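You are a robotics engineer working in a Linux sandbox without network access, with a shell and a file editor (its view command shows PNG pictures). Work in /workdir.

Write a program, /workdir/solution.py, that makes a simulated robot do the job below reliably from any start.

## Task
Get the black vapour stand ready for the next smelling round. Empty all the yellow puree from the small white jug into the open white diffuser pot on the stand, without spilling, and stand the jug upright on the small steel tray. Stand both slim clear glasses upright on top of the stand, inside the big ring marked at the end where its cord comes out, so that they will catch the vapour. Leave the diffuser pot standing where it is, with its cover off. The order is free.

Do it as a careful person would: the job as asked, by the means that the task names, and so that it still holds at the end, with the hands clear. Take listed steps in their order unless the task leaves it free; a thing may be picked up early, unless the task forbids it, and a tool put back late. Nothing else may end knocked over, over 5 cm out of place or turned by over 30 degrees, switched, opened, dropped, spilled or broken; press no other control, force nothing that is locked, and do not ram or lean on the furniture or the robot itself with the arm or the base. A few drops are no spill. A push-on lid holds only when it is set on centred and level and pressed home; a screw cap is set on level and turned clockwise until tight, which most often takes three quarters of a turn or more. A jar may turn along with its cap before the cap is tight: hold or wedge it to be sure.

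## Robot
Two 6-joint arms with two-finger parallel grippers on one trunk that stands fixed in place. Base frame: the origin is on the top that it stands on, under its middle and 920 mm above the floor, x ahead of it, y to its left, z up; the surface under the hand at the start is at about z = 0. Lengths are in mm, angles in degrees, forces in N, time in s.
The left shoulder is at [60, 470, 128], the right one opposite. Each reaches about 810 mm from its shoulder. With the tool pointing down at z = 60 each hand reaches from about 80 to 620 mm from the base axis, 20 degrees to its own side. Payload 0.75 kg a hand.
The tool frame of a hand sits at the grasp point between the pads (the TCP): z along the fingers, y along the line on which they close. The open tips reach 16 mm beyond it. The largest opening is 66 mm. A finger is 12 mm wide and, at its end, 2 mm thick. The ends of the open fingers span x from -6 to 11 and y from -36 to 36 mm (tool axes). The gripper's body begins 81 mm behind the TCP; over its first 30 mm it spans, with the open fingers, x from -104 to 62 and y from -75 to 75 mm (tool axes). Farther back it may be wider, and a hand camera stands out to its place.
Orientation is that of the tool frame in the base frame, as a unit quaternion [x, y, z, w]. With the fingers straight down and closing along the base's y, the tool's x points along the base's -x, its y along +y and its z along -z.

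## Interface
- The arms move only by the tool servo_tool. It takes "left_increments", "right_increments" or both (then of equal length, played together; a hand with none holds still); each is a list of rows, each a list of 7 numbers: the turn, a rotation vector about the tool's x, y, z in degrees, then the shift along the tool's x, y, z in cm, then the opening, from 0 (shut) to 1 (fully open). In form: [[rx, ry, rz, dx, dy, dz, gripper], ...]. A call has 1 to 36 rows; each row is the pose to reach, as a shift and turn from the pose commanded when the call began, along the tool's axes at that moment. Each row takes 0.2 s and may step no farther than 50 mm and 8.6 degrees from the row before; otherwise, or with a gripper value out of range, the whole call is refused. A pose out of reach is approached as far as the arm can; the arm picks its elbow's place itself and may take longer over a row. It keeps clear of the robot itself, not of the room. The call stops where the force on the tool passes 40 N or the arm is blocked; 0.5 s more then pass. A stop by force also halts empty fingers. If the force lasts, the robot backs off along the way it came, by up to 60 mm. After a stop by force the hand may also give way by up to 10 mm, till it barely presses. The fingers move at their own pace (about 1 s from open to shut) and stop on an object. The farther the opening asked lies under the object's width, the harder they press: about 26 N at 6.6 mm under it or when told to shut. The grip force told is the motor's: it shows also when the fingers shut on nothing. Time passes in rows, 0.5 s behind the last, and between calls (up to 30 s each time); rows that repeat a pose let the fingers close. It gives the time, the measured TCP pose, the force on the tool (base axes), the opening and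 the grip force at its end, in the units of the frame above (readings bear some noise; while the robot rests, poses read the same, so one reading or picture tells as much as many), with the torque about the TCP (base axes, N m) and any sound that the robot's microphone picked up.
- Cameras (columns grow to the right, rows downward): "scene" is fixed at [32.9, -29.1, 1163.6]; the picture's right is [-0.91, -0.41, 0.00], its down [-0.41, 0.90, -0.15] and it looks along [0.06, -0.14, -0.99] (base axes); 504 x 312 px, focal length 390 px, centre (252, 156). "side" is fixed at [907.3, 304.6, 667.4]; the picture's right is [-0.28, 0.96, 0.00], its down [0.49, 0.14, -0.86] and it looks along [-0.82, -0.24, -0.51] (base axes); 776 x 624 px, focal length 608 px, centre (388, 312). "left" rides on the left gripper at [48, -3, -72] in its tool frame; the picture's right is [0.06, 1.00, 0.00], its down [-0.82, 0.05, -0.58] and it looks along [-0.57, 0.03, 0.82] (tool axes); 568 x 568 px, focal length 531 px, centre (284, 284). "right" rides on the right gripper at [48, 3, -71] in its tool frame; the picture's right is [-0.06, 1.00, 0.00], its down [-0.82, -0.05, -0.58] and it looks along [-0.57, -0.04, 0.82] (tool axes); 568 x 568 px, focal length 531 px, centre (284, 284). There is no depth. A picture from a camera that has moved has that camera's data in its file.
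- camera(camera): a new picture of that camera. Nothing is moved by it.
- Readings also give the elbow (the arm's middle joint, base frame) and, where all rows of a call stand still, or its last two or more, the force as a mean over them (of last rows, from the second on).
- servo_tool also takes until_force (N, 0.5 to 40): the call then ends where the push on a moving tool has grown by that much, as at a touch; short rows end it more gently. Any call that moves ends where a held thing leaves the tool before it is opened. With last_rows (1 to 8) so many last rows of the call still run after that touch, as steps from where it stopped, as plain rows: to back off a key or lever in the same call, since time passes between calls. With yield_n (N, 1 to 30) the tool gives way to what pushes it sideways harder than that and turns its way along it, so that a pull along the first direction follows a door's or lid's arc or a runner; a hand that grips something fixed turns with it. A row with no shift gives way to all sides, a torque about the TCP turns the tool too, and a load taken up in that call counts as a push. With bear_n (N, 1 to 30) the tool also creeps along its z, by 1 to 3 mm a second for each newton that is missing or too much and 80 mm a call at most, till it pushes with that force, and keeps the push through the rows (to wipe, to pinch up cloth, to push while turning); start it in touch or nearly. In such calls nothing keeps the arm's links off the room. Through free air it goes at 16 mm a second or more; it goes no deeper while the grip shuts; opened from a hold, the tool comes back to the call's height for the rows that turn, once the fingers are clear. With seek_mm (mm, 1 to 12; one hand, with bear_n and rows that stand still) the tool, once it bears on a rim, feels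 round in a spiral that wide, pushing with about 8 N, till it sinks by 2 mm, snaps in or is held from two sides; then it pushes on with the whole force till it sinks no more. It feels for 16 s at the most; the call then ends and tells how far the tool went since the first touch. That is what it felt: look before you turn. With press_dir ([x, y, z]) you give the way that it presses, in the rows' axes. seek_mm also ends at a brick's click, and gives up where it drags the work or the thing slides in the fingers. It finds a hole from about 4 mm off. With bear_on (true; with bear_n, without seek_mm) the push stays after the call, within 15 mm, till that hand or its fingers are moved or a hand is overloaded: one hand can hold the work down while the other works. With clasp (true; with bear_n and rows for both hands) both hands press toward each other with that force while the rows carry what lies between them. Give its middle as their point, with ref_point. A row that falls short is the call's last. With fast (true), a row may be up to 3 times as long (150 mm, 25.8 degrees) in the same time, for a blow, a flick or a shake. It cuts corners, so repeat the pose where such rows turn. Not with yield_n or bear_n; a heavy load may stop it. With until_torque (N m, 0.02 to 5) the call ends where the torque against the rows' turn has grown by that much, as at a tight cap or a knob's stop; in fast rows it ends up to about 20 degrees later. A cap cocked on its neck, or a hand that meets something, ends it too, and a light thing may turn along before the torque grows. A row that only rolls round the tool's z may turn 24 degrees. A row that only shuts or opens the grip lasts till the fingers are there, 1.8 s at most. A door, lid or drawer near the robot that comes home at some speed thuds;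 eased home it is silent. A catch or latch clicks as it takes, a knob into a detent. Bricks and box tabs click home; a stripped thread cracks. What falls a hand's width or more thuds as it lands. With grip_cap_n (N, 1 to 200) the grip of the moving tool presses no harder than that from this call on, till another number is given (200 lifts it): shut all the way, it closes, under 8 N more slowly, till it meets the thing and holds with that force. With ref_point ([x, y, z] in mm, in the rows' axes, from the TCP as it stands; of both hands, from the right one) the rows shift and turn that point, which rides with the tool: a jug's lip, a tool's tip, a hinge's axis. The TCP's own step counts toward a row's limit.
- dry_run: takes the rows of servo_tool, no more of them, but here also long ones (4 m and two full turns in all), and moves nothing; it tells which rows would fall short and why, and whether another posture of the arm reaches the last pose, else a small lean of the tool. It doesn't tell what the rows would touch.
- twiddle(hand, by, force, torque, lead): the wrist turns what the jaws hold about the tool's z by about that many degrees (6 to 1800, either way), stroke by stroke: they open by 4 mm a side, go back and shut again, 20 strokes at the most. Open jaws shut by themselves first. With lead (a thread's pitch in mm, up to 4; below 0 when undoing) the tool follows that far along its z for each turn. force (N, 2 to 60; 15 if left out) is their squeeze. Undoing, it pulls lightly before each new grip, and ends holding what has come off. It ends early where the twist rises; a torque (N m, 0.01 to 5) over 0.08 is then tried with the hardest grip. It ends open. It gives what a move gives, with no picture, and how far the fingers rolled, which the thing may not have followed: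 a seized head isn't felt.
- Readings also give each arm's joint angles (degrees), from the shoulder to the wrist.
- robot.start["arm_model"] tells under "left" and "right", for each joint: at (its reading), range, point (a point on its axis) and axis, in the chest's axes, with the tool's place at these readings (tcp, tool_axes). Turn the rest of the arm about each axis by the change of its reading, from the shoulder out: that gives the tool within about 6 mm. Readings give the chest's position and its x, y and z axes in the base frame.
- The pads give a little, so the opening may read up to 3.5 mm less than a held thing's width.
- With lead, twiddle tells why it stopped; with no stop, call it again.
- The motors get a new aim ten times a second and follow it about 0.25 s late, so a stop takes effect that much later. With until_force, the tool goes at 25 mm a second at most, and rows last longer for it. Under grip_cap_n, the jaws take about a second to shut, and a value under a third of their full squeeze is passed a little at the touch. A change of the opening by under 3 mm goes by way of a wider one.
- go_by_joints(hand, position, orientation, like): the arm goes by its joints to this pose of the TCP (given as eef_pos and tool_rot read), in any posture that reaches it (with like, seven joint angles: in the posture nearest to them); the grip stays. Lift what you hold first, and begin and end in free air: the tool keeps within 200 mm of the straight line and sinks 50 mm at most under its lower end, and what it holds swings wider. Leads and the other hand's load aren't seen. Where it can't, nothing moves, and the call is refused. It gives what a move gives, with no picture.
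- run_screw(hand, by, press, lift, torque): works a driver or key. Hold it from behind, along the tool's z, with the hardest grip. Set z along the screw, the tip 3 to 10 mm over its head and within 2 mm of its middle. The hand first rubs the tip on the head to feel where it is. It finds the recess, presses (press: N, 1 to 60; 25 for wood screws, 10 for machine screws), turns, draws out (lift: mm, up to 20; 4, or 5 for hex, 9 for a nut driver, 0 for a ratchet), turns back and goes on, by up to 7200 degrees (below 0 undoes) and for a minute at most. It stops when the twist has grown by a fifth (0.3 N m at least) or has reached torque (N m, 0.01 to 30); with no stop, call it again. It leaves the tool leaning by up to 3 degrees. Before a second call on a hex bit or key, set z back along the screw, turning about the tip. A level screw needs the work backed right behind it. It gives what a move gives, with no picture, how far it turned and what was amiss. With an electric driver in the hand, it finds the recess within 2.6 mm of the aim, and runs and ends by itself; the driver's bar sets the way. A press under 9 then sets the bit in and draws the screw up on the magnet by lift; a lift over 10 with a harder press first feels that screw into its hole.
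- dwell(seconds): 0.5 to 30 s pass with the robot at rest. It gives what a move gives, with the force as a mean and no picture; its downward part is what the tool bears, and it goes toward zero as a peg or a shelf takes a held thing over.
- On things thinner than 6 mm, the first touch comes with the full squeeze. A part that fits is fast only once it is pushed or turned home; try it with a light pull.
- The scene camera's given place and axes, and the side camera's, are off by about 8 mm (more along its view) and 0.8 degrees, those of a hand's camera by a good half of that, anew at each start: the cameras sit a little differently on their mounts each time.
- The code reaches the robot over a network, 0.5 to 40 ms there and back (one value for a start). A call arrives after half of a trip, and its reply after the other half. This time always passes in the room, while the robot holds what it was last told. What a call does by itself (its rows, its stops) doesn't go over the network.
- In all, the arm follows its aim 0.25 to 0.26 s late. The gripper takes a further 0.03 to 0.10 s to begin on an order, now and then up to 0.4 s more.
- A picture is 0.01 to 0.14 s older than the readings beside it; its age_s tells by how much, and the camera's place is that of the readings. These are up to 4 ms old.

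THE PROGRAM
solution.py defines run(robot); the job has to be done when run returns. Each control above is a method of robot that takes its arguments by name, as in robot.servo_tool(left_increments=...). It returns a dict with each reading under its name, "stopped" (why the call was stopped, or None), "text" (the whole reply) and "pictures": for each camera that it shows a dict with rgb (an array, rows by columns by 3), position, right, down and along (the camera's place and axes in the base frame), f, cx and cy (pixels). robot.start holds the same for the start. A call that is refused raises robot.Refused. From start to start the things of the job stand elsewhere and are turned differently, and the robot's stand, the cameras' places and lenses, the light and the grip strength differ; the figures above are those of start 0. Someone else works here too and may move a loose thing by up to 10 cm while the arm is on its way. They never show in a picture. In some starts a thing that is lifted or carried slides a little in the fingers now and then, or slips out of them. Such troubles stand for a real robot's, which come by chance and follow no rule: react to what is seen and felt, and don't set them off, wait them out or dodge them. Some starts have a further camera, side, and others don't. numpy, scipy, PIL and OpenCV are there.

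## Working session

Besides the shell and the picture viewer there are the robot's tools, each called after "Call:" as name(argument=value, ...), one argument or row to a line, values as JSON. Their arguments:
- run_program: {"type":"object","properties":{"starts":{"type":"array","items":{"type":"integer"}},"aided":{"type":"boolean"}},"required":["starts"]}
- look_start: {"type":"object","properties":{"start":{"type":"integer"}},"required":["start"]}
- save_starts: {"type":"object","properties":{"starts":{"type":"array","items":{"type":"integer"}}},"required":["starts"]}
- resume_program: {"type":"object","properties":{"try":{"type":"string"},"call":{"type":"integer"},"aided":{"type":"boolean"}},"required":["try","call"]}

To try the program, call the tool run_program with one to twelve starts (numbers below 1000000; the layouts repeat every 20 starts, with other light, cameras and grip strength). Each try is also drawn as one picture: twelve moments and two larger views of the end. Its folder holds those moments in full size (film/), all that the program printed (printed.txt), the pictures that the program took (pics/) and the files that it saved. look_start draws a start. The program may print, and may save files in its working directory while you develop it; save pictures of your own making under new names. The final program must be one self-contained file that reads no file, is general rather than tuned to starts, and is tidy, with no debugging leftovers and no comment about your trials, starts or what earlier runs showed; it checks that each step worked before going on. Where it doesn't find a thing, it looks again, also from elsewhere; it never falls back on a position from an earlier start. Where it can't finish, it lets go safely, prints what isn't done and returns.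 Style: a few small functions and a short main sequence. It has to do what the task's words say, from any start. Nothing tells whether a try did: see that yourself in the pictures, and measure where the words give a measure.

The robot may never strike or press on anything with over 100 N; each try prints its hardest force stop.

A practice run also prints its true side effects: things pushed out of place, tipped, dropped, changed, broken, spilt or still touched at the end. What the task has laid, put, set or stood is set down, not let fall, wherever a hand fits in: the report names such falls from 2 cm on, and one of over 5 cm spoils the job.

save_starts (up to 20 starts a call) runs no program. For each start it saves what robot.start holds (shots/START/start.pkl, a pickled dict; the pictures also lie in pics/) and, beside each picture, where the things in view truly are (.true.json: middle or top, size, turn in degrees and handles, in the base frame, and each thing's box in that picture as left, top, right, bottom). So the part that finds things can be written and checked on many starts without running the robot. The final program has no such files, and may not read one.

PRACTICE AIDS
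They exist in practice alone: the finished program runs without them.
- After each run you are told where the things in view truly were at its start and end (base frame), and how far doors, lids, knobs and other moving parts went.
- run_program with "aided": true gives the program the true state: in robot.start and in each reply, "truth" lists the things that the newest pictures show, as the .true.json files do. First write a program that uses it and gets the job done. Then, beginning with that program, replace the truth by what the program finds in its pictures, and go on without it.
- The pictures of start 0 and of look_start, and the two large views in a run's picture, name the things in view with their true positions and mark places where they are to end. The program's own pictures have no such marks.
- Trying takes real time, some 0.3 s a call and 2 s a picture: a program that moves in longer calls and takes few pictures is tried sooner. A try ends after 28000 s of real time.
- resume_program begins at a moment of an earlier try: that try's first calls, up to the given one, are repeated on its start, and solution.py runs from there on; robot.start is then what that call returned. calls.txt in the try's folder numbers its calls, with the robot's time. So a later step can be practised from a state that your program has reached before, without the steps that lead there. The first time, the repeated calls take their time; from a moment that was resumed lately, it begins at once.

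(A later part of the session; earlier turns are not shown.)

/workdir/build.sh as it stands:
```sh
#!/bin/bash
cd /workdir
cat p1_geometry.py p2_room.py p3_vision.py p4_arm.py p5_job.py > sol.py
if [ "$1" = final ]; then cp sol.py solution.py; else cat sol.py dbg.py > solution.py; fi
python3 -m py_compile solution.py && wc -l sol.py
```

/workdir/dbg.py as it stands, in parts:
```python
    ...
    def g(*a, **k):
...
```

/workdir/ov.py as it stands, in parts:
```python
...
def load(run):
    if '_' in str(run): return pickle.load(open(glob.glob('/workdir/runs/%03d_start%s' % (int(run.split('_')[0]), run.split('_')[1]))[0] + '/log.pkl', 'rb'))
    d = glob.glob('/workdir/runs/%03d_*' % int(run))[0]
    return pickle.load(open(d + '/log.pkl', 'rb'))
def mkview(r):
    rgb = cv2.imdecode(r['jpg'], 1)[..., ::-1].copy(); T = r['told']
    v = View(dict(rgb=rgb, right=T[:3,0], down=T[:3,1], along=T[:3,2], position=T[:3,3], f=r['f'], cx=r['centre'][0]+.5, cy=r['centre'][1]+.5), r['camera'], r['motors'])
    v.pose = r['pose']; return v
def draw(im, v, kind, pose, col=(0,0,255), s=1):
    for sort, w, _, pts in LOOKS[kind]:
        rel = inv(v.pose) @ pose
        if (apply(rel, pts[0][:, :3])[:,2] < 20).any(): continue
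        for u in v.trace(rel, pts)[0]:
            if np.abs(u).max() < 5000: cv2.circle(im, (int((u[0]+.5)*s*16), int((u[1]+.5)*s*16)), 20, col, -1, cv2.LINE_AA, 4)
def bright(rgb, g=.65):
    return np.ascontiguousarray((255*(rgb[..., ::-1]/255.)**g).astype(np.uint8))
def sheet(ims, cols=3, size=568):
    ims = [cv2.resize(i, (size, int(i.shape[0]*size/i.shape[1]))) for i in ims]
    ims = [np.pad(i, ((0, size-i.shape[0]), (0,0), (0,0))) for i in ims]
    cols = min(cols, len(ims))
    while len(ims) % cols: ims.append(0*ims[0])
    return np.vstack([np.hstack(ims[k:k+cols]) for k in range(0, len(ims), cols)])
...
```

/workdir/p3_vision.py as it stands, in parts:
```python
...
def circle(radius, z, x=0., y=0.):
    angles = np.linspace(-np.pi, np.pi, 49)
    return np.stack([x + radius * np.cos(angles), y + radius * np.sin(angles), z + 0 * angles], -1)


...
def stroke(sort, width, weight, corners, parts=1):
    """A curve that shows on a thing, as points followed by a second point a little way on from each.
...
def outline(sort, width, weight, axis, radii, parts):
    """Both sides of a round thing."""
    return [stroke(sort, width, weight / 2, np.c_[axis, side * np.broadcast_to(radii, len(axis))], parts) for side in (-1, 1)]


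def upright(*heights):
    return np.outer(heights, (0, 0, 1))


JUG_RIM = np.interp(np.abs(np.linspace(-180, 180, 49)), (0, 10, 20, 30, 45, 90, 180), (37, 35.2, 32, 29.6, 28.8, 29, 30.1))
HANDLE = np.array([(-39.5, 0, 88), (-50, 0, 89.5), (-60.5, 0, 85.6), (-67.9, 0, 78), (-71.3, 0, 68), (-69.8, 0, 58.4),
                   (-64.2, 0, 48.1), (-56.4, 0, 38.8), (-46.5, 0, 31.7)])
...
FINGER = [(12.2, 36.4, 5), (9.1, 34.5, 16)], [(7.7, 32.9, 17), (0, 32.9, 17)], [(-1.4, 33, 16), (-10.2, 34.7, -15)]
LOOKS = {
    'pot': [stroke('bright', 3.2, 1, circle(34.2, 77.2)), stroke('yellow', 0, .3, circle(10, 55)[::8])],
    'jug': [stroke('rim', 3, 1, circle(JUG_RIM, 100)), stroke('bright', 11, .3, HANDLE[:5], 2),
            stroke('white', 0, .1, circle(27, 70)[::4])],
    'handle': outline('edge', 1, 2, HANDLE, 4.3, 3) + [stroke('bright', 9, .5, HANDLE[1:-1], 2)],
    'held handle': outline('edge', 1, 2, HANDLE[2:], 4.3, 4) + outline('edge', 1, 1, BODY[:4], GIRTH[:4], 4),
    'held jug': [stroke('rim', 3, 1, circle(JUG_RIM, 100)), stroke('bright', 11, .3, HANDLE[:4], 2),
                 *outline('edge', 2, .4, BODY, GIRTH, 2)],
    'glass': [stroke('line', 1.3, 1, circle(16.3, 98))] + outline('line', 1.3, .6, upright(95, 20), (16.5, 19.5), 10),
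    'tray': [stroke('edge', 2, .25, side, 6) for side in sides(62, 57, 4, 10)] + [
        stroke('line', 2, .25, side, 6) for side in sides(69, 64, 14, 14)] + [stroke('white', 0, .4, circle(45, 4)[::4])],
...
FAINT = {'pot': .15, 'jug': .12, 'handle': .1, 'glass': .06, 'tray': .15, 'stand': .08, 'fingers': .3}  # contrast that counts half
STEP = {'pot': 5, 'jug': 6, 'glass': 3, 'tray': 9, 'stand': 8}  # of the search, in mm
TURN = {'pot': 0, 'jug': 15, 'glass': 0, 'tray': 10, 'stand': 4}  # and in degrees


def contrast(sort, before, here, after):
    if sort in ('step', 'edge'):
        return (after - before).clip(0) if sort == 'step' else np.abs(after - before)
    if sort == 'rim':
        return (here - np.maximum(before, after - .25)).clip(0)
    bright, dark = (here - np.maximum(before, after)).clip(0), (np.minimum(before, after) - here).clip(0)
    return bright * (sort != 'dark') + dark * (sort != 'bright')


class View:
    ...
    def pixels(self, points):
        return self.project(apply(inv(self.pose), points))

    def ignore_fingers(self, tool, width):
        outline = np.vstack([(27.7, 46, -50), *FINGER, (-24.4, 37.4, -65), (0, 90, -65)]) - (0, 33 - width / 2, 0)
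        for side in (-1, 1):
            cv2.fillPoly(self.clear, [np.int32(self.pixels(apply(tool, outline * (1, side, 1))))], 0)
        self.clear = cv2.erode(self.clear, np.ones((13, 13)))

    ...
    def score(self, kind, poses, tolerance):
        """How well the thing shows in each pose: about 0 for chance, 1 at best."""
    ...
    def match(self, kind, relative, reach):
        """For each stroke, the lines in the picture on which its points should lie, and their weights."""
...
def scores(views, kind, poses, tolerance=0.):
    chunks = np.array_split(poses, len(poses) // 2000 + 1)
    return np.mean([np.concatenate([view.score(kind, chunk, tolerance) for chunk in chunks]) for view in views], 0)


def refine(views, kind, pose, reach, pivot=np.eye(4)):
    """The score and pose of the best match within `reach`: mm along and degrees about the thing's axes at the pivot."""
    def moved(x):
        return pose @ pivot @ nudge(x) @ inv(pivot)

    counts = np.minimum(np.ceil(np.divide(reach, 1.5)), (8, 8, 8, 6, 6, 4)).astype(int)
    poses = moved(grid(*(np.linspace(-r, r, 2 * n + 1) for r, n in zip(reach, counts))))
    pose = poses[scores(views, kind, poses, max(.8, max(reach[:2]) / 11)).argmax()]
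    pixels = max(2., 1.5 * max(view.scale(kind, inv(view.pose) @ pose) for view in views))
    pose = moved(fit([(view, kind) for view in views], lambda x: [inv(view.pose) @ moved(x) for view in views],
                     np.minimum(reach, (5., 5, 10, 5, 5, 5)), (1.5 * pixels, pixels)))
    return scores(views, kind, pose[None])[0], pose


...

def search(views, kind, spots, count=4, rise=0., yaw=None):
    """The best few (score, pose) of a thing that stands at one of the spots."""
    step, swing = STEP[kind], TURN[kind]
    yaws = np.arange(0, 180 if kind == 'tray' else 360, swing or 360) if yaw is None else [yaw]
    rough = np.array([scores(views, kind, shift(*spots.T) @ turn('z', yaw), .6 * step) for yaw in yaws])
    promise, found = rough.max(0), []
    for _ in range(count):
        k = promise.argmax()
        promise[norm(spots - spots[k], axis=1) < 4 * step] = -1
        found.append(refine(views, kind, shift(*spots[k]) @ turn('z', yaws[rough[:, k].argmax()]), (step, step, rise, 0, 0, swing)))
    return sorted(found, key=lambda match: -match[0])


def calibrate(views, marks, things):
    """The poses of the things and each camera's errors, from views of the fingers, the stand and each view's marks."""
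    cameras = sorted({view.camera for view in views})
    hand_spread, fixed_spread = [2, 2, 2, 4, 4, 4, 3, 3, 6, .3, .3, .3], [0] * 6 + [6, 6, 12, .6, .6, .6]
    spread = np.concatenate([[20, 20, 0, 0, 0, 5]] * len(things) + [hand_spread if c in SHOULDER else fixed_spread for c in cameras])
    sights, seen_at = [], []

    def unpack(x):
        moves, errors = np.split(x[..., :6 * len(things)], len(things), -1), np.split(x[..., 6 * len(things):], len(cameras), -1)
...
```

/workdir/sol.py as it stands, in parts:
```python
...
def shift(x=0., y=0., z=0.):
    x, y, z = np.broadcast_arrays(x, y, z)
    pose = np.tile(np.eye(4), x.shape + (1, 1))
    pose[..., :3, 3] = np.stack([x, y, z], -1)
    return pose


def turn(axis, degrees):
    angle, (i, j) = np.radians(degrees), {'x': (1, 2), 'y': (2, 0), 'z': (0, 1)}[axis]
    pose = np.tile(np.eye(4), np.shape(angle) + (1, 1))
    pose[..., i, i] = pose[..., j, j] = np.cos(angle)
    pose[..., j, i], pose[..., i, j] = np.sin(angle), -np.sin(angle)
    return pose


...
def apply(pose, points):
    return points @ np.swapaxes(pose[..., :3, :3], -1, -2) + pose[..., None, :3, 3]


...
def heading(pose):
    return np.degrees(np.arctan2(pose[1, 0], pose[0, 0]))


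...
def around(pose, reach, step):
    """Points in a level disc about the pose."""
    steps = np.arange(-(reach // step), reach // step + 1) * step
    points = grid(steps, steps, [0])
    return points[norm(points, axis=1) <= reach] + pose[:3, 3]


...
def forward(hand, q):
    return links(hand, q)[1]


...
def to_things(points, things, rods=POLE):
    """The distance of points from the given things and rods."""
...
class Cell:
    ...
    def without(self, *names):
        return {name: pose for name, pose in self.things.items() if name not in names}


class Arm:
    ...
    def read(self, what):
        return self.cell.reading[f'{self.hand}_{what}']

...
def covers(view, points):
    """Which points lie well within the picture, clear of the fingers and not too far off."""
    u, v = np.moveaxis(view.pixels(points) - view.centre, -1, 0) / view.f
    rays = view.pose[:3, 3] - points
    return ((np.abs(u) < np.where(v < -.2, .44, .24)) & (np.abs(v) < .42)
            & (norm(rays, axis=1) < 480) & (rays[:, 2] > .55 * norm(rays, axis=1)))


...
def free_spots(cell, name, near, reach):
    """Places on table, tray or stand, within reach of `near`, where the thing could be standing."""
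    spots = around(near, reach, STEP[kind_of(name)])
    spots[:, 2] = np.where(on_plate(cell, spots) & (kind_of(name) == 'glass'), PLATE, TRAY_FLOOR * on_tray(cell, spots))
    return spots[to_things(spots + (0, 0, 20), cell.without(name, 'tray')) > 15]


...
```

View /workdir/v/ov.png

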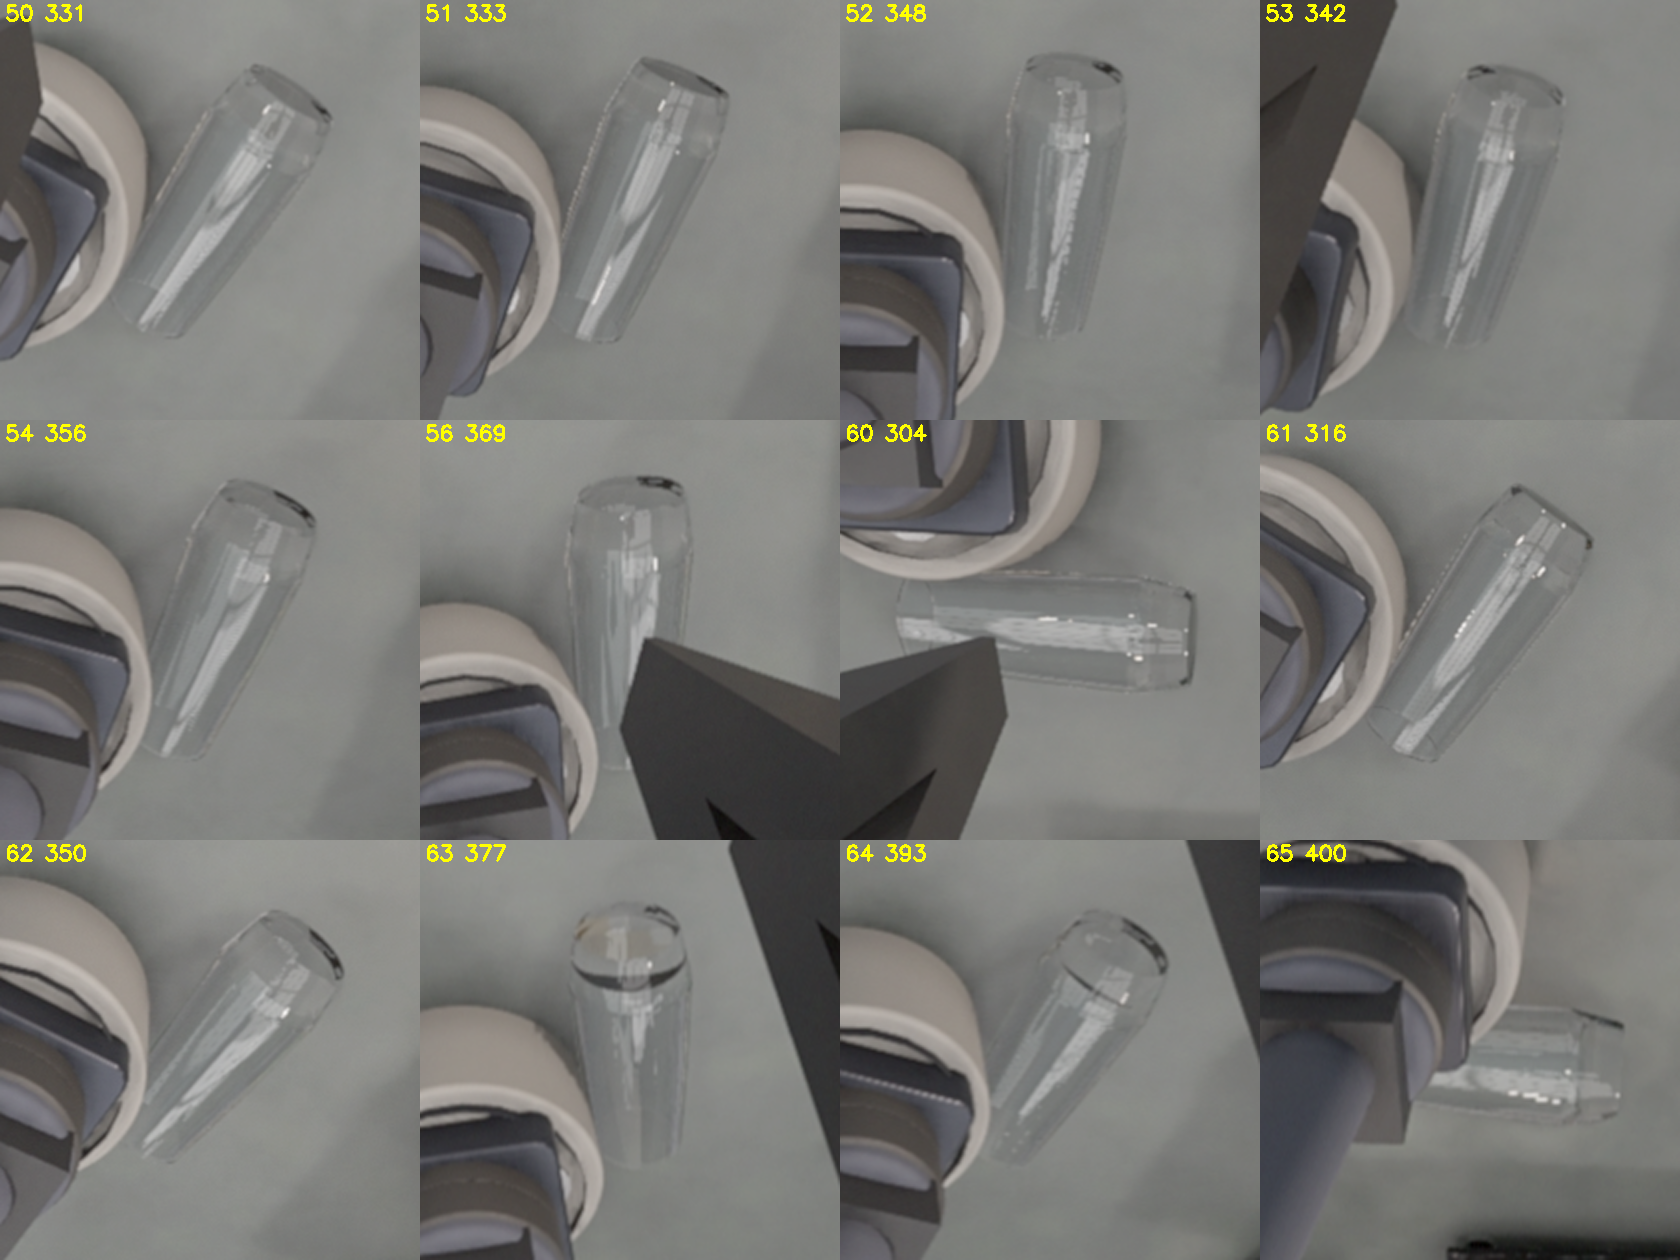

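```bash
cd /workdir && python3 - <<'E'
s=open('p3_vision.py').read()
s=s.replace("""    'tray': [stroke""","""    'lying glass': [*outline('line', 1, 1, upright(97, 18), (16.5, 19.6), 16), stroke('bright', 9, .3, upright(92, 10), 12),
                    *outline('line', 1, .3, upright(17, 1), (19.6, 16.3), 5), stroke('dark', 1.5, .6, circle(15.6, .5)),
                    stroke('line', 1, .2, circle(16.3, 98))],
    'tray': [stroke""")
s=s.replace("""    'held handle':""","""    'top handle': outline('edge', 1, 1, HANDLE[:5], 5.6, 3) + [stroke('rim', 3, .5, circle(JUG_RIM, 100))],
    'held handle':""")
s=s.replace("'glass': 3, 'tray': 9","'glass': 3, 'lying glass': 5, 'tray': 9").replace("'glass': 0, 'tray': 10","'glass': 0, 'lying glass': 6, 'tray': 10")
s=s.replace("""def contrast(""","""LAID = shift(z=18.4) @ turn('y', 92.4) @ shift(z=-49.)  # a glass on its side


def contrast(""").replace("\n\n\nLAID","\nLAID")
old=s[s.index("def search("):s.index("def calibrate(")]
s=s.replace(old,'''def search(views, kind, spots, count=4, rise=0., yaw=None):
    """The best few (score, pose) of a thing that rests at one of the spots."""
    step, swing, rest = STEP[kind], TURN[kind], LAID if kind == 'lying glass' else np.eye(4)
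    yaws = np.arange(0, 180 if kind == 'tray' else 360, swing or 360) if yaw is None else [yaw]
    rough = np.array([scores(views, kind, shift(*spots.T) @ turn('z', yaw) @ rest, .6 * step) for yaw in yaws])
    promise, found = rough.max(0), []
    for _ in range(count):
        k = promise.argmax()
        promise[norm(spots - spots[k], axis=1) < 4 * step] = -1
        pose = shift(*spots[k]) @ turn('z', yaws[rough[:, k].argmax()]) @ rest
        found.append(refine(views, kind, pose, (step, step, rise, 0, 0, swing), inv(rest)))
    return sorted(found, key=lambda match: -match[0])


''')
s=s.replace("(27.7, 46, -50), *FINGER","(36, 46, -50), *FINGER")
open('p3_vision.py','w').write(s)
E
./build.sh; cat > t12.py <<'E'
from ov import *
import time
np.set_printoptions(precision=1, suppress=True, linewidth=200)
L=load('10_8'); ims=[]; c=np.array([[67.,35,18]]); K='lying glass'
class C: pass
cell=C(); cell.things=L['views'][50]['things']; cell.without=lambda *n:{k:v for k,v in cell.things.items() if k not in n}
for n in (50,51,52,53,54,56,60,61,62,63,64,70,80):
    r=L['views'][n]; v=mkview(r); v.ignore_fingers(v.pose@inv(v.told)@forward(v.camera,v.motors)@np.eye(4),66)
    spots=around(shift(67,35),220,5); spots=spots[(to_things(spots+(0,0,20),cell.without('first glass'))>15)&covers(v,spots+(0,0,18))]
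    if not len(spots): continue
    t=time.time(); F=search([v],K,spots,4); t=time.time()-t
    out=[]
    for s,P in F: Q=P@inv(LAID); out.append('%.2f (%.0f %.0f y%.0f)'%(s,*Q[:2,3],heading(Q)))
    s2,P2=refine([v],K,F[0][1]@inv(LAID)@turn('z',180)@LAID,(8,3,0,0,0,3),inv(LAID))
    print(n,len(spots),'%.1fs'%t,*out,'flipped %.2f'%s2)
    u=v.pixels(c)[0]; d=apply(inv(v.pose),c)[0,2]; h=75*v.f/d; im=cv2.resize(bright(v.rgb),None,fx=2,fy=2); draw(im,v,K,F[0][1],s=2)
    if len(ims)<8: ims.append(cv2.getRectSubPix(im,(int(4*h),int(4*h)),(float(2*u[0]),float(2*u[1]))))
cv2.imwrite('v/ov.png',sheet(ims,4,400))
E
OMP_NUM_THREADS=1 python3 t12.py
```

```text
1168 sol.py
50 1873 4.4s 0.17 (69 37 y-89) 0.16 (251 -18 y-25) 0.11 (273 -28 y-24) 0.09 (194 -20 y-96) flipped 0.13
51 1878 3.0s 0.16 (65 37 y-95) 0.13 (67 18 y-88) 0.11 (67 57 y86) 0.06 (48 48 y91) flipped 0.13
52 1669 3.3s 0.21 (71 38 y-89) 0.15 (72 54 y90) 0.12 (71 21 y-93) 0.10 (55 -41 y-91) flipped 0.13
53 1572 3.3s 0.14 (70 35 y-92) 0.11 (71 61 y87) 0.10 (261 -12 y-26) 0.07 (229 -0 y-87) flipped 0.11
54 1681 2.8s 0.17 (68 38 y-91) 0.12 (70 -1 y-91) 0.12 (69 16 y-89) 0.11 (72 52 y91) flipped 0.09
56 1534 2.9s 0.12 (65 35 y-92) 0.11 (-12 -96 y-116) 0.08 (-51 -47 y93) 0.06 (5 -65 y-48) flipped 0.06
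60 1089 2.2s 0.20 (67 36 y-91) 0.11 (67 19 y-90) 0.11 (161 134 y175) 0.07 (68 57 y87) flipped 0.15
61 1606 3.4s 0.19 (68 36 y-91) 0.12 (69 55 y89) 0.10 (202 -22 y-105) 0.09 (69 18 y-88) flipped 0.17
62 2075 4.2s 0.16 (72 38 y-84) 0.11 (194 -22 y-106) 0.11 (73 11 y-91) 0.01 (42 51 y-140) flipped 0.11
63 1774 3.3s 0.22 (68 39 y-92) 0.14 (64 10 y-95) 0.12 (69 55 y88) 0.11 (63 -7 y-96) flipped 0.12
64 1742 3.5s 0.12 (-6 -69 y-92) 0.11 (75 7 y-89) 0.07 (22 -85 y-40) 0.06 (67 38 y-92) flipped 0.15
70 1205 2.3s 0.19 (67 35 y-93) 0.16 (67 16 y-92) 0.12 (67 -4 y-93) 0.07 (70 51 y89) flipped 0.13
80 1834 3.4s 0.17 (68 37 y-91) 0.11 (68 52 y91) 0.11 (67 20 y-92) 0.05 (192 -21 y-95) flipped 0.12
```

View /workdir/v/ov.png

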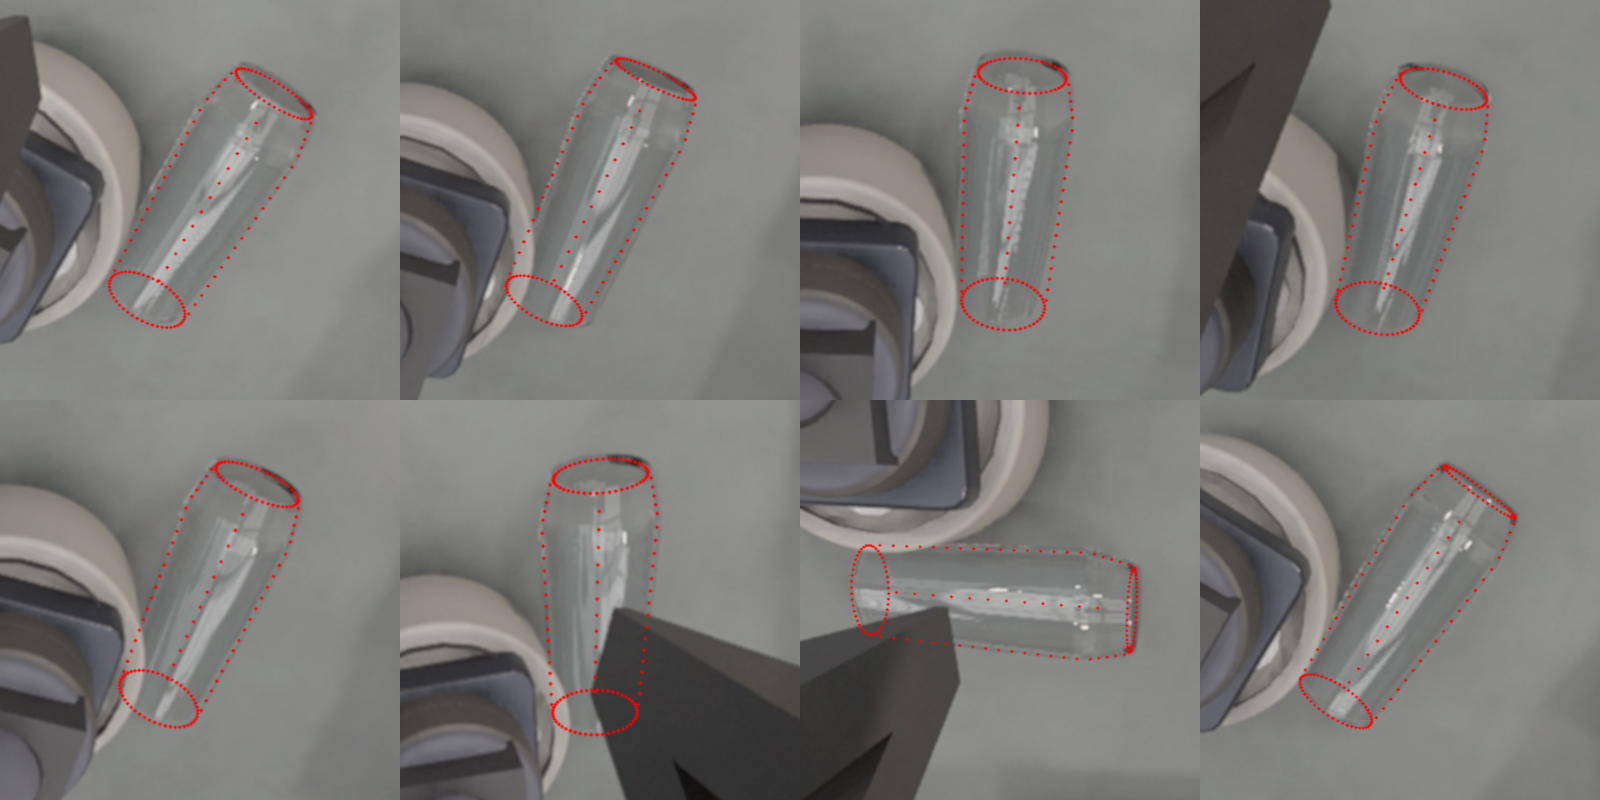

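```bash
cd /workdir && cat > t13.py <<'E'
from ov import *
np.set_printoptions(precision=2, suppress=True, linewidth=200)
L=load('10_8'); K='lying glass'
V=[mkview(L['views'][n]) for n in (50,51,52,53,54,56,60,61,62,63,70,80)]
P0=shift(68,37)@turn('z',-91)@LAID
Ps=[refine([v],K,P0,(3,3,0,0,0,2),inv(LAID))[1] for v in V]
c={'sideline':outline('line',1,1,upright(97,18),(16.5,19.6),16),'sideedge':outline('edge',1,1,upright(97,18),(16.5,19.6),16),
'sideline.5':outline('line',.4,1,upright(97,18),(16.5,19.6),16),
'streak9':[stroke('bright',9,.3,upright(92,10),12)],'streak14':[stroke('bright',14,.3,upright(92,10),12)],'streak20':[stroke('bright',20,.3,upright(92,10),12)],
'taper':outline('line',1,.3,upright(17,1),(19.6,16.3),5),'taperedge':outline('edge',1,.3,upright(17,1),(19.6,16.3),5),
'base dark':[stroke('dark',1.5,.6,circle(15.6,.5))],'base dark2':[stroke('dark',2.5,.6,circle(15.6,.5))],'base line':[stroke('line',1.5,.6,circle(15.6,.5))],'base edge':[stroke('edge',1.5,.6,circle(16,0))],'rim':[stroke('line',1,.2,circle(16.3,98))],'rimedge':[stroke('edge',1,.2,circle(16.3,98))]}
flip=inv(LAID)@turn('z',180)@LAID
for faint in (.06,.02):
  FAINT['glass']=faint
  for k,l in c.items():
    LOOKS['x glass']=l
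    print(faint,k.ljust(11),*['%5.2f/%5.2f'%(np.mean([v.score('x glass',P[None],tol)[0] for v,P in zip(V,Ps)]),np.mean([v.score('x glass',(P@flip)[None],tol)[0] for v,P in zip(V,Ps)])) for tol in (0,.8)], 'bg %.2f'%np.mean([v.score('x glass',(shift(70,0,0)@P)[None],.8)[0] for v,P in zip(V,Ps)]))
E
OMP_NUM_THREADS=1 python3 t13.py
```

```text
0.06 sideline     0.10/ 0.07  0.25/ 0.24 bg 0.04
0.06 sideedge     0.38/ 0.27  0.58/ 0.48 bg 0.09
0.06 sideline.5   0.09/ 0.06  0.26/ 0.24 bg 0.04
0.06 streak9      0.45/ 0.45  0.52/ 0.52 bg -0.00
0.06 streak14     0.61/ 0.59  0.66/ 0.63 bg -0.01
0.06 streak20     0.57/ 0.56  0.59/ 0.57 bg -0.03
0.06 taper        0.28/ 0.05  0.44/ 0.14 bg 0.03
0.06 taperedge   -0.00/ 0.37  0.45/ 0.51 bg 0.19
0.06 base dark    0.15/ 0.02  0.29/ 0.11 bg 0.02
0.06 base dark2   0.17/ 0.02  0.29/ 0.09 bg 0.01
0.06 base line    0.15/ 0.01  0.34/ 0.13 bg 0.04
0.06 base edge    0.34/-0.03  0.60/ 0.16 bg -0.05
0.06 rim          0.05/ 0.06  0.19/ 0.27 bg 0.05
0.06 rimedge      0.01/ 0.37  0.25/ 0.63 bg 0.09
0.02 sideline     0.15/ 0.12  0.39/ 0.39 bg 0.09
0.02 sideedge     0.51/ 0.38  0.77/ 0.65 bg 0.18
0.02 sideline.5   0.14/ 0.10  0.42/ 0.40 bg 0.11
0.02 streak9      0.56/ 0.57  0.64/ 0.64 bg -0.01
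0.02 streak14     0.76/ 0.74  0.81/ 0.79 bg -0.03
0.02 streak20     0.74/ 0.73  0.76/ 0.75 bg -0.06
0.02 taper        0.42/ 0.08  0.65/ 0.23 bg 0.06
0.02 taperedge    0.01/ 0.49  0.63/ 0.66 bg 0.34
0.02 base dark    0.19/ 0.04  0.40/ 0.20 bg 0.05
0.02 base dark2   0.21/ 0.04  0.38/ 0.17 bg 0.03
0.02 base line    0.19/ 0.02  0.48/ 0.25 bg 0.10
0.02 base edge    0.43/-0.03  0.72/ 0.26 bg -0.08
0.02 rim          0.08/ 0.08  0.34/ 0.39 bg 0.11
0.02 rimedge      0.04/ 0.47  0.37/ 0.75 bg 0.18
```

```bash
cd /workdir && cat > gset.py <<'E'
from ov import *
import re
RUNS=['8_1','9_2','9_3','9_4','9_5','10_22','10_24','10_25','10_6','10_7','10_8']
def upright_cases(runs=RUNS):
    """(run, n, view, true poses of glasses in view)"""
    for run in runs:
        r,s=run.split('_'); txt=open('runs/%03d_start%s/printed.txt'%(int(r),s)).read(); L=load(run)
        G=[np.array([*map(float,m[1].split(','))]) for m in re.finditer(r'TRUTH aroma glass \((.*?)\) (\S+) 0\b',txt)]
        G=[g for g in G if abs(g[2]-49)<3 or abs(g[2]-124)<3]
        for m in re.finditer(r'search \[(left|right)@(\d+)\] glass arr(\d+).*?-> \[\[(\S+) \((\S+) (\S+) (\S+)',txt):
            n=int(m[2])
            if n>=len(L['views']) or (run=='10_8' and n>=50): continue
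            rec=L['views'][n]; v=mkview(rec); p=np.array([float(m[k]) for k in (5,6,7)])
            true=min([norm(g-(0,0,49)-p) for g in G])<9
            v.ignore_fingers(v.pose@inv(v.told)@forward(v.camera,v.motors),66)
            yield run,n,v,rec,shift(*p),true,float(m[4]),G
E
cat > t14.py <<'E'
from gset import *
np.set_printoptions(precision=2, suppress=True, linewidth=200)
c={'rimline':[stroke('line',1.3,1,circle(16.3,98))],'rimdark':[stroke('dark',1.3,1,circle(16.3,98))],'rimedge':[stroke('edge',1,1,circle(16.5,98))],
'sideline':outline('line',1.3,1,upright(95,20),(16.5,19.5),10),'sideedge':outline('edge',1,1,upright(95,20),(16.5,19.6),10),
'streak14':[stroke('bright',14,.3,upright(80,20),8)],
'taper':outline('line',1,.3,upright(17,1),(19.6,16.3),5),'taperedge':outline('edge',1,.3,upright(17,1),(19.6,16.3),5),
'base line':[stroke('line',1.5,.6,circle(15.6,.5))],'base edge':[stroke('edge',1.5,.6,circle(16,0))],'floor edge':[stroke('edge',1.5,.6,circle(17,17))],'belly edge':[stroke('edge',1,.6,circle(19.6,18))]}
R=[]
for run,n,v,rec,P,true,s,G in upright_cases():
    row=[]
    for k,l in c.items(): LOOKS['x glass']=l; row.append(v.score('x glass',P[None],.5)[0])
    R.append((true,s,P[2,3]>50,*row))
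R=np.array(R); np.save('v/R.npy',R)
for name,sel in (('true table',(R[:,0]==1)&(R[:,2]==0)),('true plate',(R[:,0]==1)&(R[:,2]==1)),('false>.15',(R[:,0]==0)&(R[:,1]>.15))):
    print(name,sel.sum(),'old',np.percentile(R[sel,1],(0,10,50,90,100)))
    for j,k in enumerate(c): print('   ',k.ljust(11),np.percentile(R[sel,3+j],(0,10,50,90,100)))
E
OMP_NUM_THREADS=1 python3 t14.py
```

```text
true table 45 old [0.29 0.39 0.52 0.62 0.7 ]
    rimline     [0.16 0.64 0.84 0.88 0.9 ]
    rimdark     [0.12 0.61 0.84 0.88 0.9 ]
    rimedge     [0.44 0.79 0.9  0.92 0.93]
    sideline    [0.24 0.36 0.52 0.76 0.86]
    sideedge    [0.52 0.78 0.85 0.9  0.91]
    streak14    [-0.66 -0.36 -0.17  0.46  0.61]
    taper       [-0.    0.    0.14  0.33  0.47]
    taperedge   [-0.39 -0.18  0.14  0.66  0.85]
    base line   [0.04 0.05 0.09 0.15 0.25]
    base edge   [0.22 0.26 0.36 0.46 0.49]
    floor edge  [0.28 0.49 0.59 0.69 0.75]
    belly edge  [0.26 0.53 0.68 0.74 0.83]
true plate 17 old [0.27 0.32 0.49 0.6  0.64]
    rimline     [0.46 0.55 0.75 0.81 0.86]
    rimdark     [0.46 0.54 0.7  0.8  0.86]
    rimedge     [0.52 0.69 0.82 0.86 0.89]
    sideline    [0.24 0.26 0.49 0.69 0.83]
    sideedge    [0.44 0.63 0.71 0.83 0.85]
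    streak14    [-0.1  -0.07 -0.01  0.29  0.47]
    taper       [0.   0.09 0.23 0.44 0.51]
    taperedge   [-0.81  0.35  0.46  0.66  0.72]
    base line   [0.02 0.13 0.23 0.31 0.32]
    base edge   [0.33 0.38 0.45 0.58 0.74]
    floor edge  [0.41 0.46 0.52 0.62 0.88]
    belly edge  [0.45 0.48 0.6  0.65 0.85]
false>.15 23 old [0.17 0.18 0.22 0.37 0.57]
    rimline     [0.13 0.17 0.35 0.42 0.83]
    rimdark     [0.03 0.09 0.14 0.22 0.83]
    rimedge     [0.15 0.18 0.4  0.55 0.87]
    sideline    [0.06 0.22 0.4  0.66 0.86]
    sideedge    [0.09 0.26 0.45 0.77 0.92]
    streak14    [-0.21 -0.04  0.05  0.51  0.65]
    taper       [-0.07  0.    0.05  0.34  0.56]
    taperedge   [-0.34 -0.2   0.21  0.7   0.84]
    base line   [0.   0.02 0.04 0.26 0.37]
    base edge   [-0.02  0.07  0.18  0.4   0.52]
    floor edge  [0.02 0.13 0.22 0.43 0.52]
    belly edge  [0.03 0.1  0.2  0.38 0.58]
```

```bash
cd /workdir && python3 - <<'E'
s=open('p3_vision.py').read()
a=s.index("    'glass': [stroke"); b=s.index("    'tray': [stroke")
s=s[:a]+"""    'glass': [stroke('dark', 1.3, 1, circle(16.3, 98)), *outline('edge', 1, .5, upright(95, 20), (16.5, 19.6), 10),
              stroke('edge', 1, .3, circle(19.6, 18))],
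    'lying glass': [*outline('edge', 1, .8, upright(97, 18), (16.5, 19.6), 16), stroke('bright', 14, .6, upright(92, 10), 12),
                    *outline('line', 1, .4, upright(17, 1), (19.6, 16.3), 5), stroke('edge', 1.5, .4, circle(16, 0)),
                    stroke('dark', 2.5, .3, circle(15.6, .5))],
"""+s[b:]
s=s.replace("    return scores(views, kind, pose[None])[0], pose","    return scores(views, kind, pose[None], SLACK.get(kind, 0.))[0], pose")
s=s.replace("LAID =","SLACK = {'glass': .5, 'lying glass': .5}\nLAID =")
open('p3_vision.py','w').write(s)
E
./build.sh; cat > t15.py <<'E'
from gset import *
np.set_printoptions(precision=2, suppress=True, linewidth=200)
class C: pass
T=[];F=[];LF=[]
for run,n,v,rec,P,true,s,G in upright_cases(sys.argv[1].split(',')):
    cell=C(); cell.things={k:p for k,p in rec['things'].items() if 'glass' not in k}; cell.without=lambda *n:{k:v for k,v in cell.things.items() if k not in n}
    spots=free_spots(cell,'glass',P,260); spots=spots[covers(v,spots+(0,0,98))|(norm(spots-P[:3,3],axis=1)<30)]
    res=search([v],'glass',spots,6); d=[min(norm(g-(0,0,49)-p[:3,3]) for g in G) for _,p in res]
    t=[s_ for (s_,p),e in zip(res,d) if e<9]; f=[(s_,p) for (s_,p),e in zip(res,d) if e>30]
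    if true: T.append(max(t or [0]))
    if f: F.append(f[0][0])
    if (true and max(t or [0])<.6) or (f and f[0][0]>.4): print(run,n,true,'old',s,'true',np.array(t),'false',f and (round(f[0][0],2),f[0][1][:3,3]))
print('true',np.sort(T)[:14]); print('false',np.sort(F)[-14:])
E
(OMP_NUM_THREADS=1 python3 t15.py 8_1,9_2,9_3,9_4,9_5,10_22 > v/a.txt & OMP_NUM_THREADS=1 python3 t15.py 10_24,10_25,10_6,10_7,10_8 > v/b.txt; wait); cat v/a.txt v/b.txt; OMP_NUM_THREADS=1 python3 t12.py
```

```text
1170 sol.py
9_4 38 True old 0.32 true [0.57] false (np.float64(0.29), array([343.11,  86.36,  75.  ]))
9_5 32 True old 0.27 true [0.58 0.56] false (np.float64(0.31), array([275.17,  73.43,  75.  ]))
true [0.57 0.58 0.63 0.66 0.67 0.68 0.69 0.7  0.7  0.71 0.72 0.72 0.72 0.73]
false [0.24 0.25 0.27 0.27 0.28 0.28 0.29 0.29 0.3  0.31 0.32 0.34 0.34 0.38]
10_24 35 False old 0.37 true [] false (np.float64(0.42), array([235.19, -51.4 ,   0.  ]))
10_24 68 False old 0.35 true [] false (np.float64(0.42), array([ 282.69, -217.13,    4.  ]))
10_24 75 False old 0.17 true [] false (np.float64(0.42), array([267.68, -55.84,   0.  ]))
10_6 60 True old 0.32 true [0.45 0.24] false (np.float64(0.27), array([252.  ,   0.94,  75.  ]))
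true [0.45 0.6  0.65 0.69 0.7  0.71 0.73 0.73 0.74 0.74 0.75 0.75 0.75 0.75]
false [0.32 0.33 0.33 0.33 0.33 0.33 0.34 0.34 0.36 0.36 0.4  0.42 0.42 0.42]
50 1873 3.5s 0.60 (69 38 y-91) 0.46 (68 20 y-90) 0.40 (275 -23 y-15) 0.30 (188 -19 y-105) flipped 0.44
51 1878 3.1s 0.64 (67 37 y-90) 0.46 (67 19 y-87) 0.36 (68 50 y89) 0.31 (68 1 y-86) flipped 0.45
52 1669 2.8s 0.56 (70 40 y-91) 0.44 (69 25 y-93) 0.35 (70 55 y88) 0.31 (-11 -69 y-76) flipped 0.42
53 1572 3.2s 0.57 (71 37 y-91) 0.37 (71 52 y89) 0.34 (261 -16 y-17) 0.27 (228 -1 y-86) flipped 0.44
54 1681 3.2s 0.53 (69 39 y-90) 0.35 (26 -60 y-87) 0.34 (69 15 y-86) 0.33 (69 57 y91) flipped 0.36
56 1534 3.1s 0.43 (65 36 y-93) 0.27 (7 -86 y-114) 0.27 (16 -63 y-87) 0.21 (-56 -96 y-111) flipped 0.26
60 1089 2.1s 0.55 (65 36 y-93) 0.39 (64 18 y-94) 0.30 (176 91 y-113) 0.25 (40 56 y-163) flipped 0.38
61 1606 3.1s 0.65 (69 37 y-91) 0.47 (68 19 y-90) 0.34 (69 50 y87) 0.31 (196 -19 y-114) flipped 0.49
62 2075 5.3s 0.50 (69 39 y-90) 0.37 (70 25 y-94) 0.34 (33 -65 y-85) 0.31 (211 -0 y163) flipped 0.34
63 1774 3.5s 0.51 (67 40 y-93) 0.43 (68 27 y-92) 0.37 (69 59 y87) 0.33 (4 -65 y-52) flipped 0.40
64 1742 4.6s 0.48 (68 38 y-91) 0.31 (46 -39 y5) 0.29 (67 15 y-96) 0.26 (6 -68 y-120) flipped 0.28
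70 1205 4.3s 0.56 (68 35 y-92) 0.46 (69 19 y-92) 0.32 (67 -0 y-91) 0.26 (172 90 y-120) flipped 0.44
80 1834 4.4s 0.61 (68 38 y-91) 0.51 (68 26 y-93) 0.33 (67 1 y-90) 0.31 (187 -20 y-103) flipped 0.44
```

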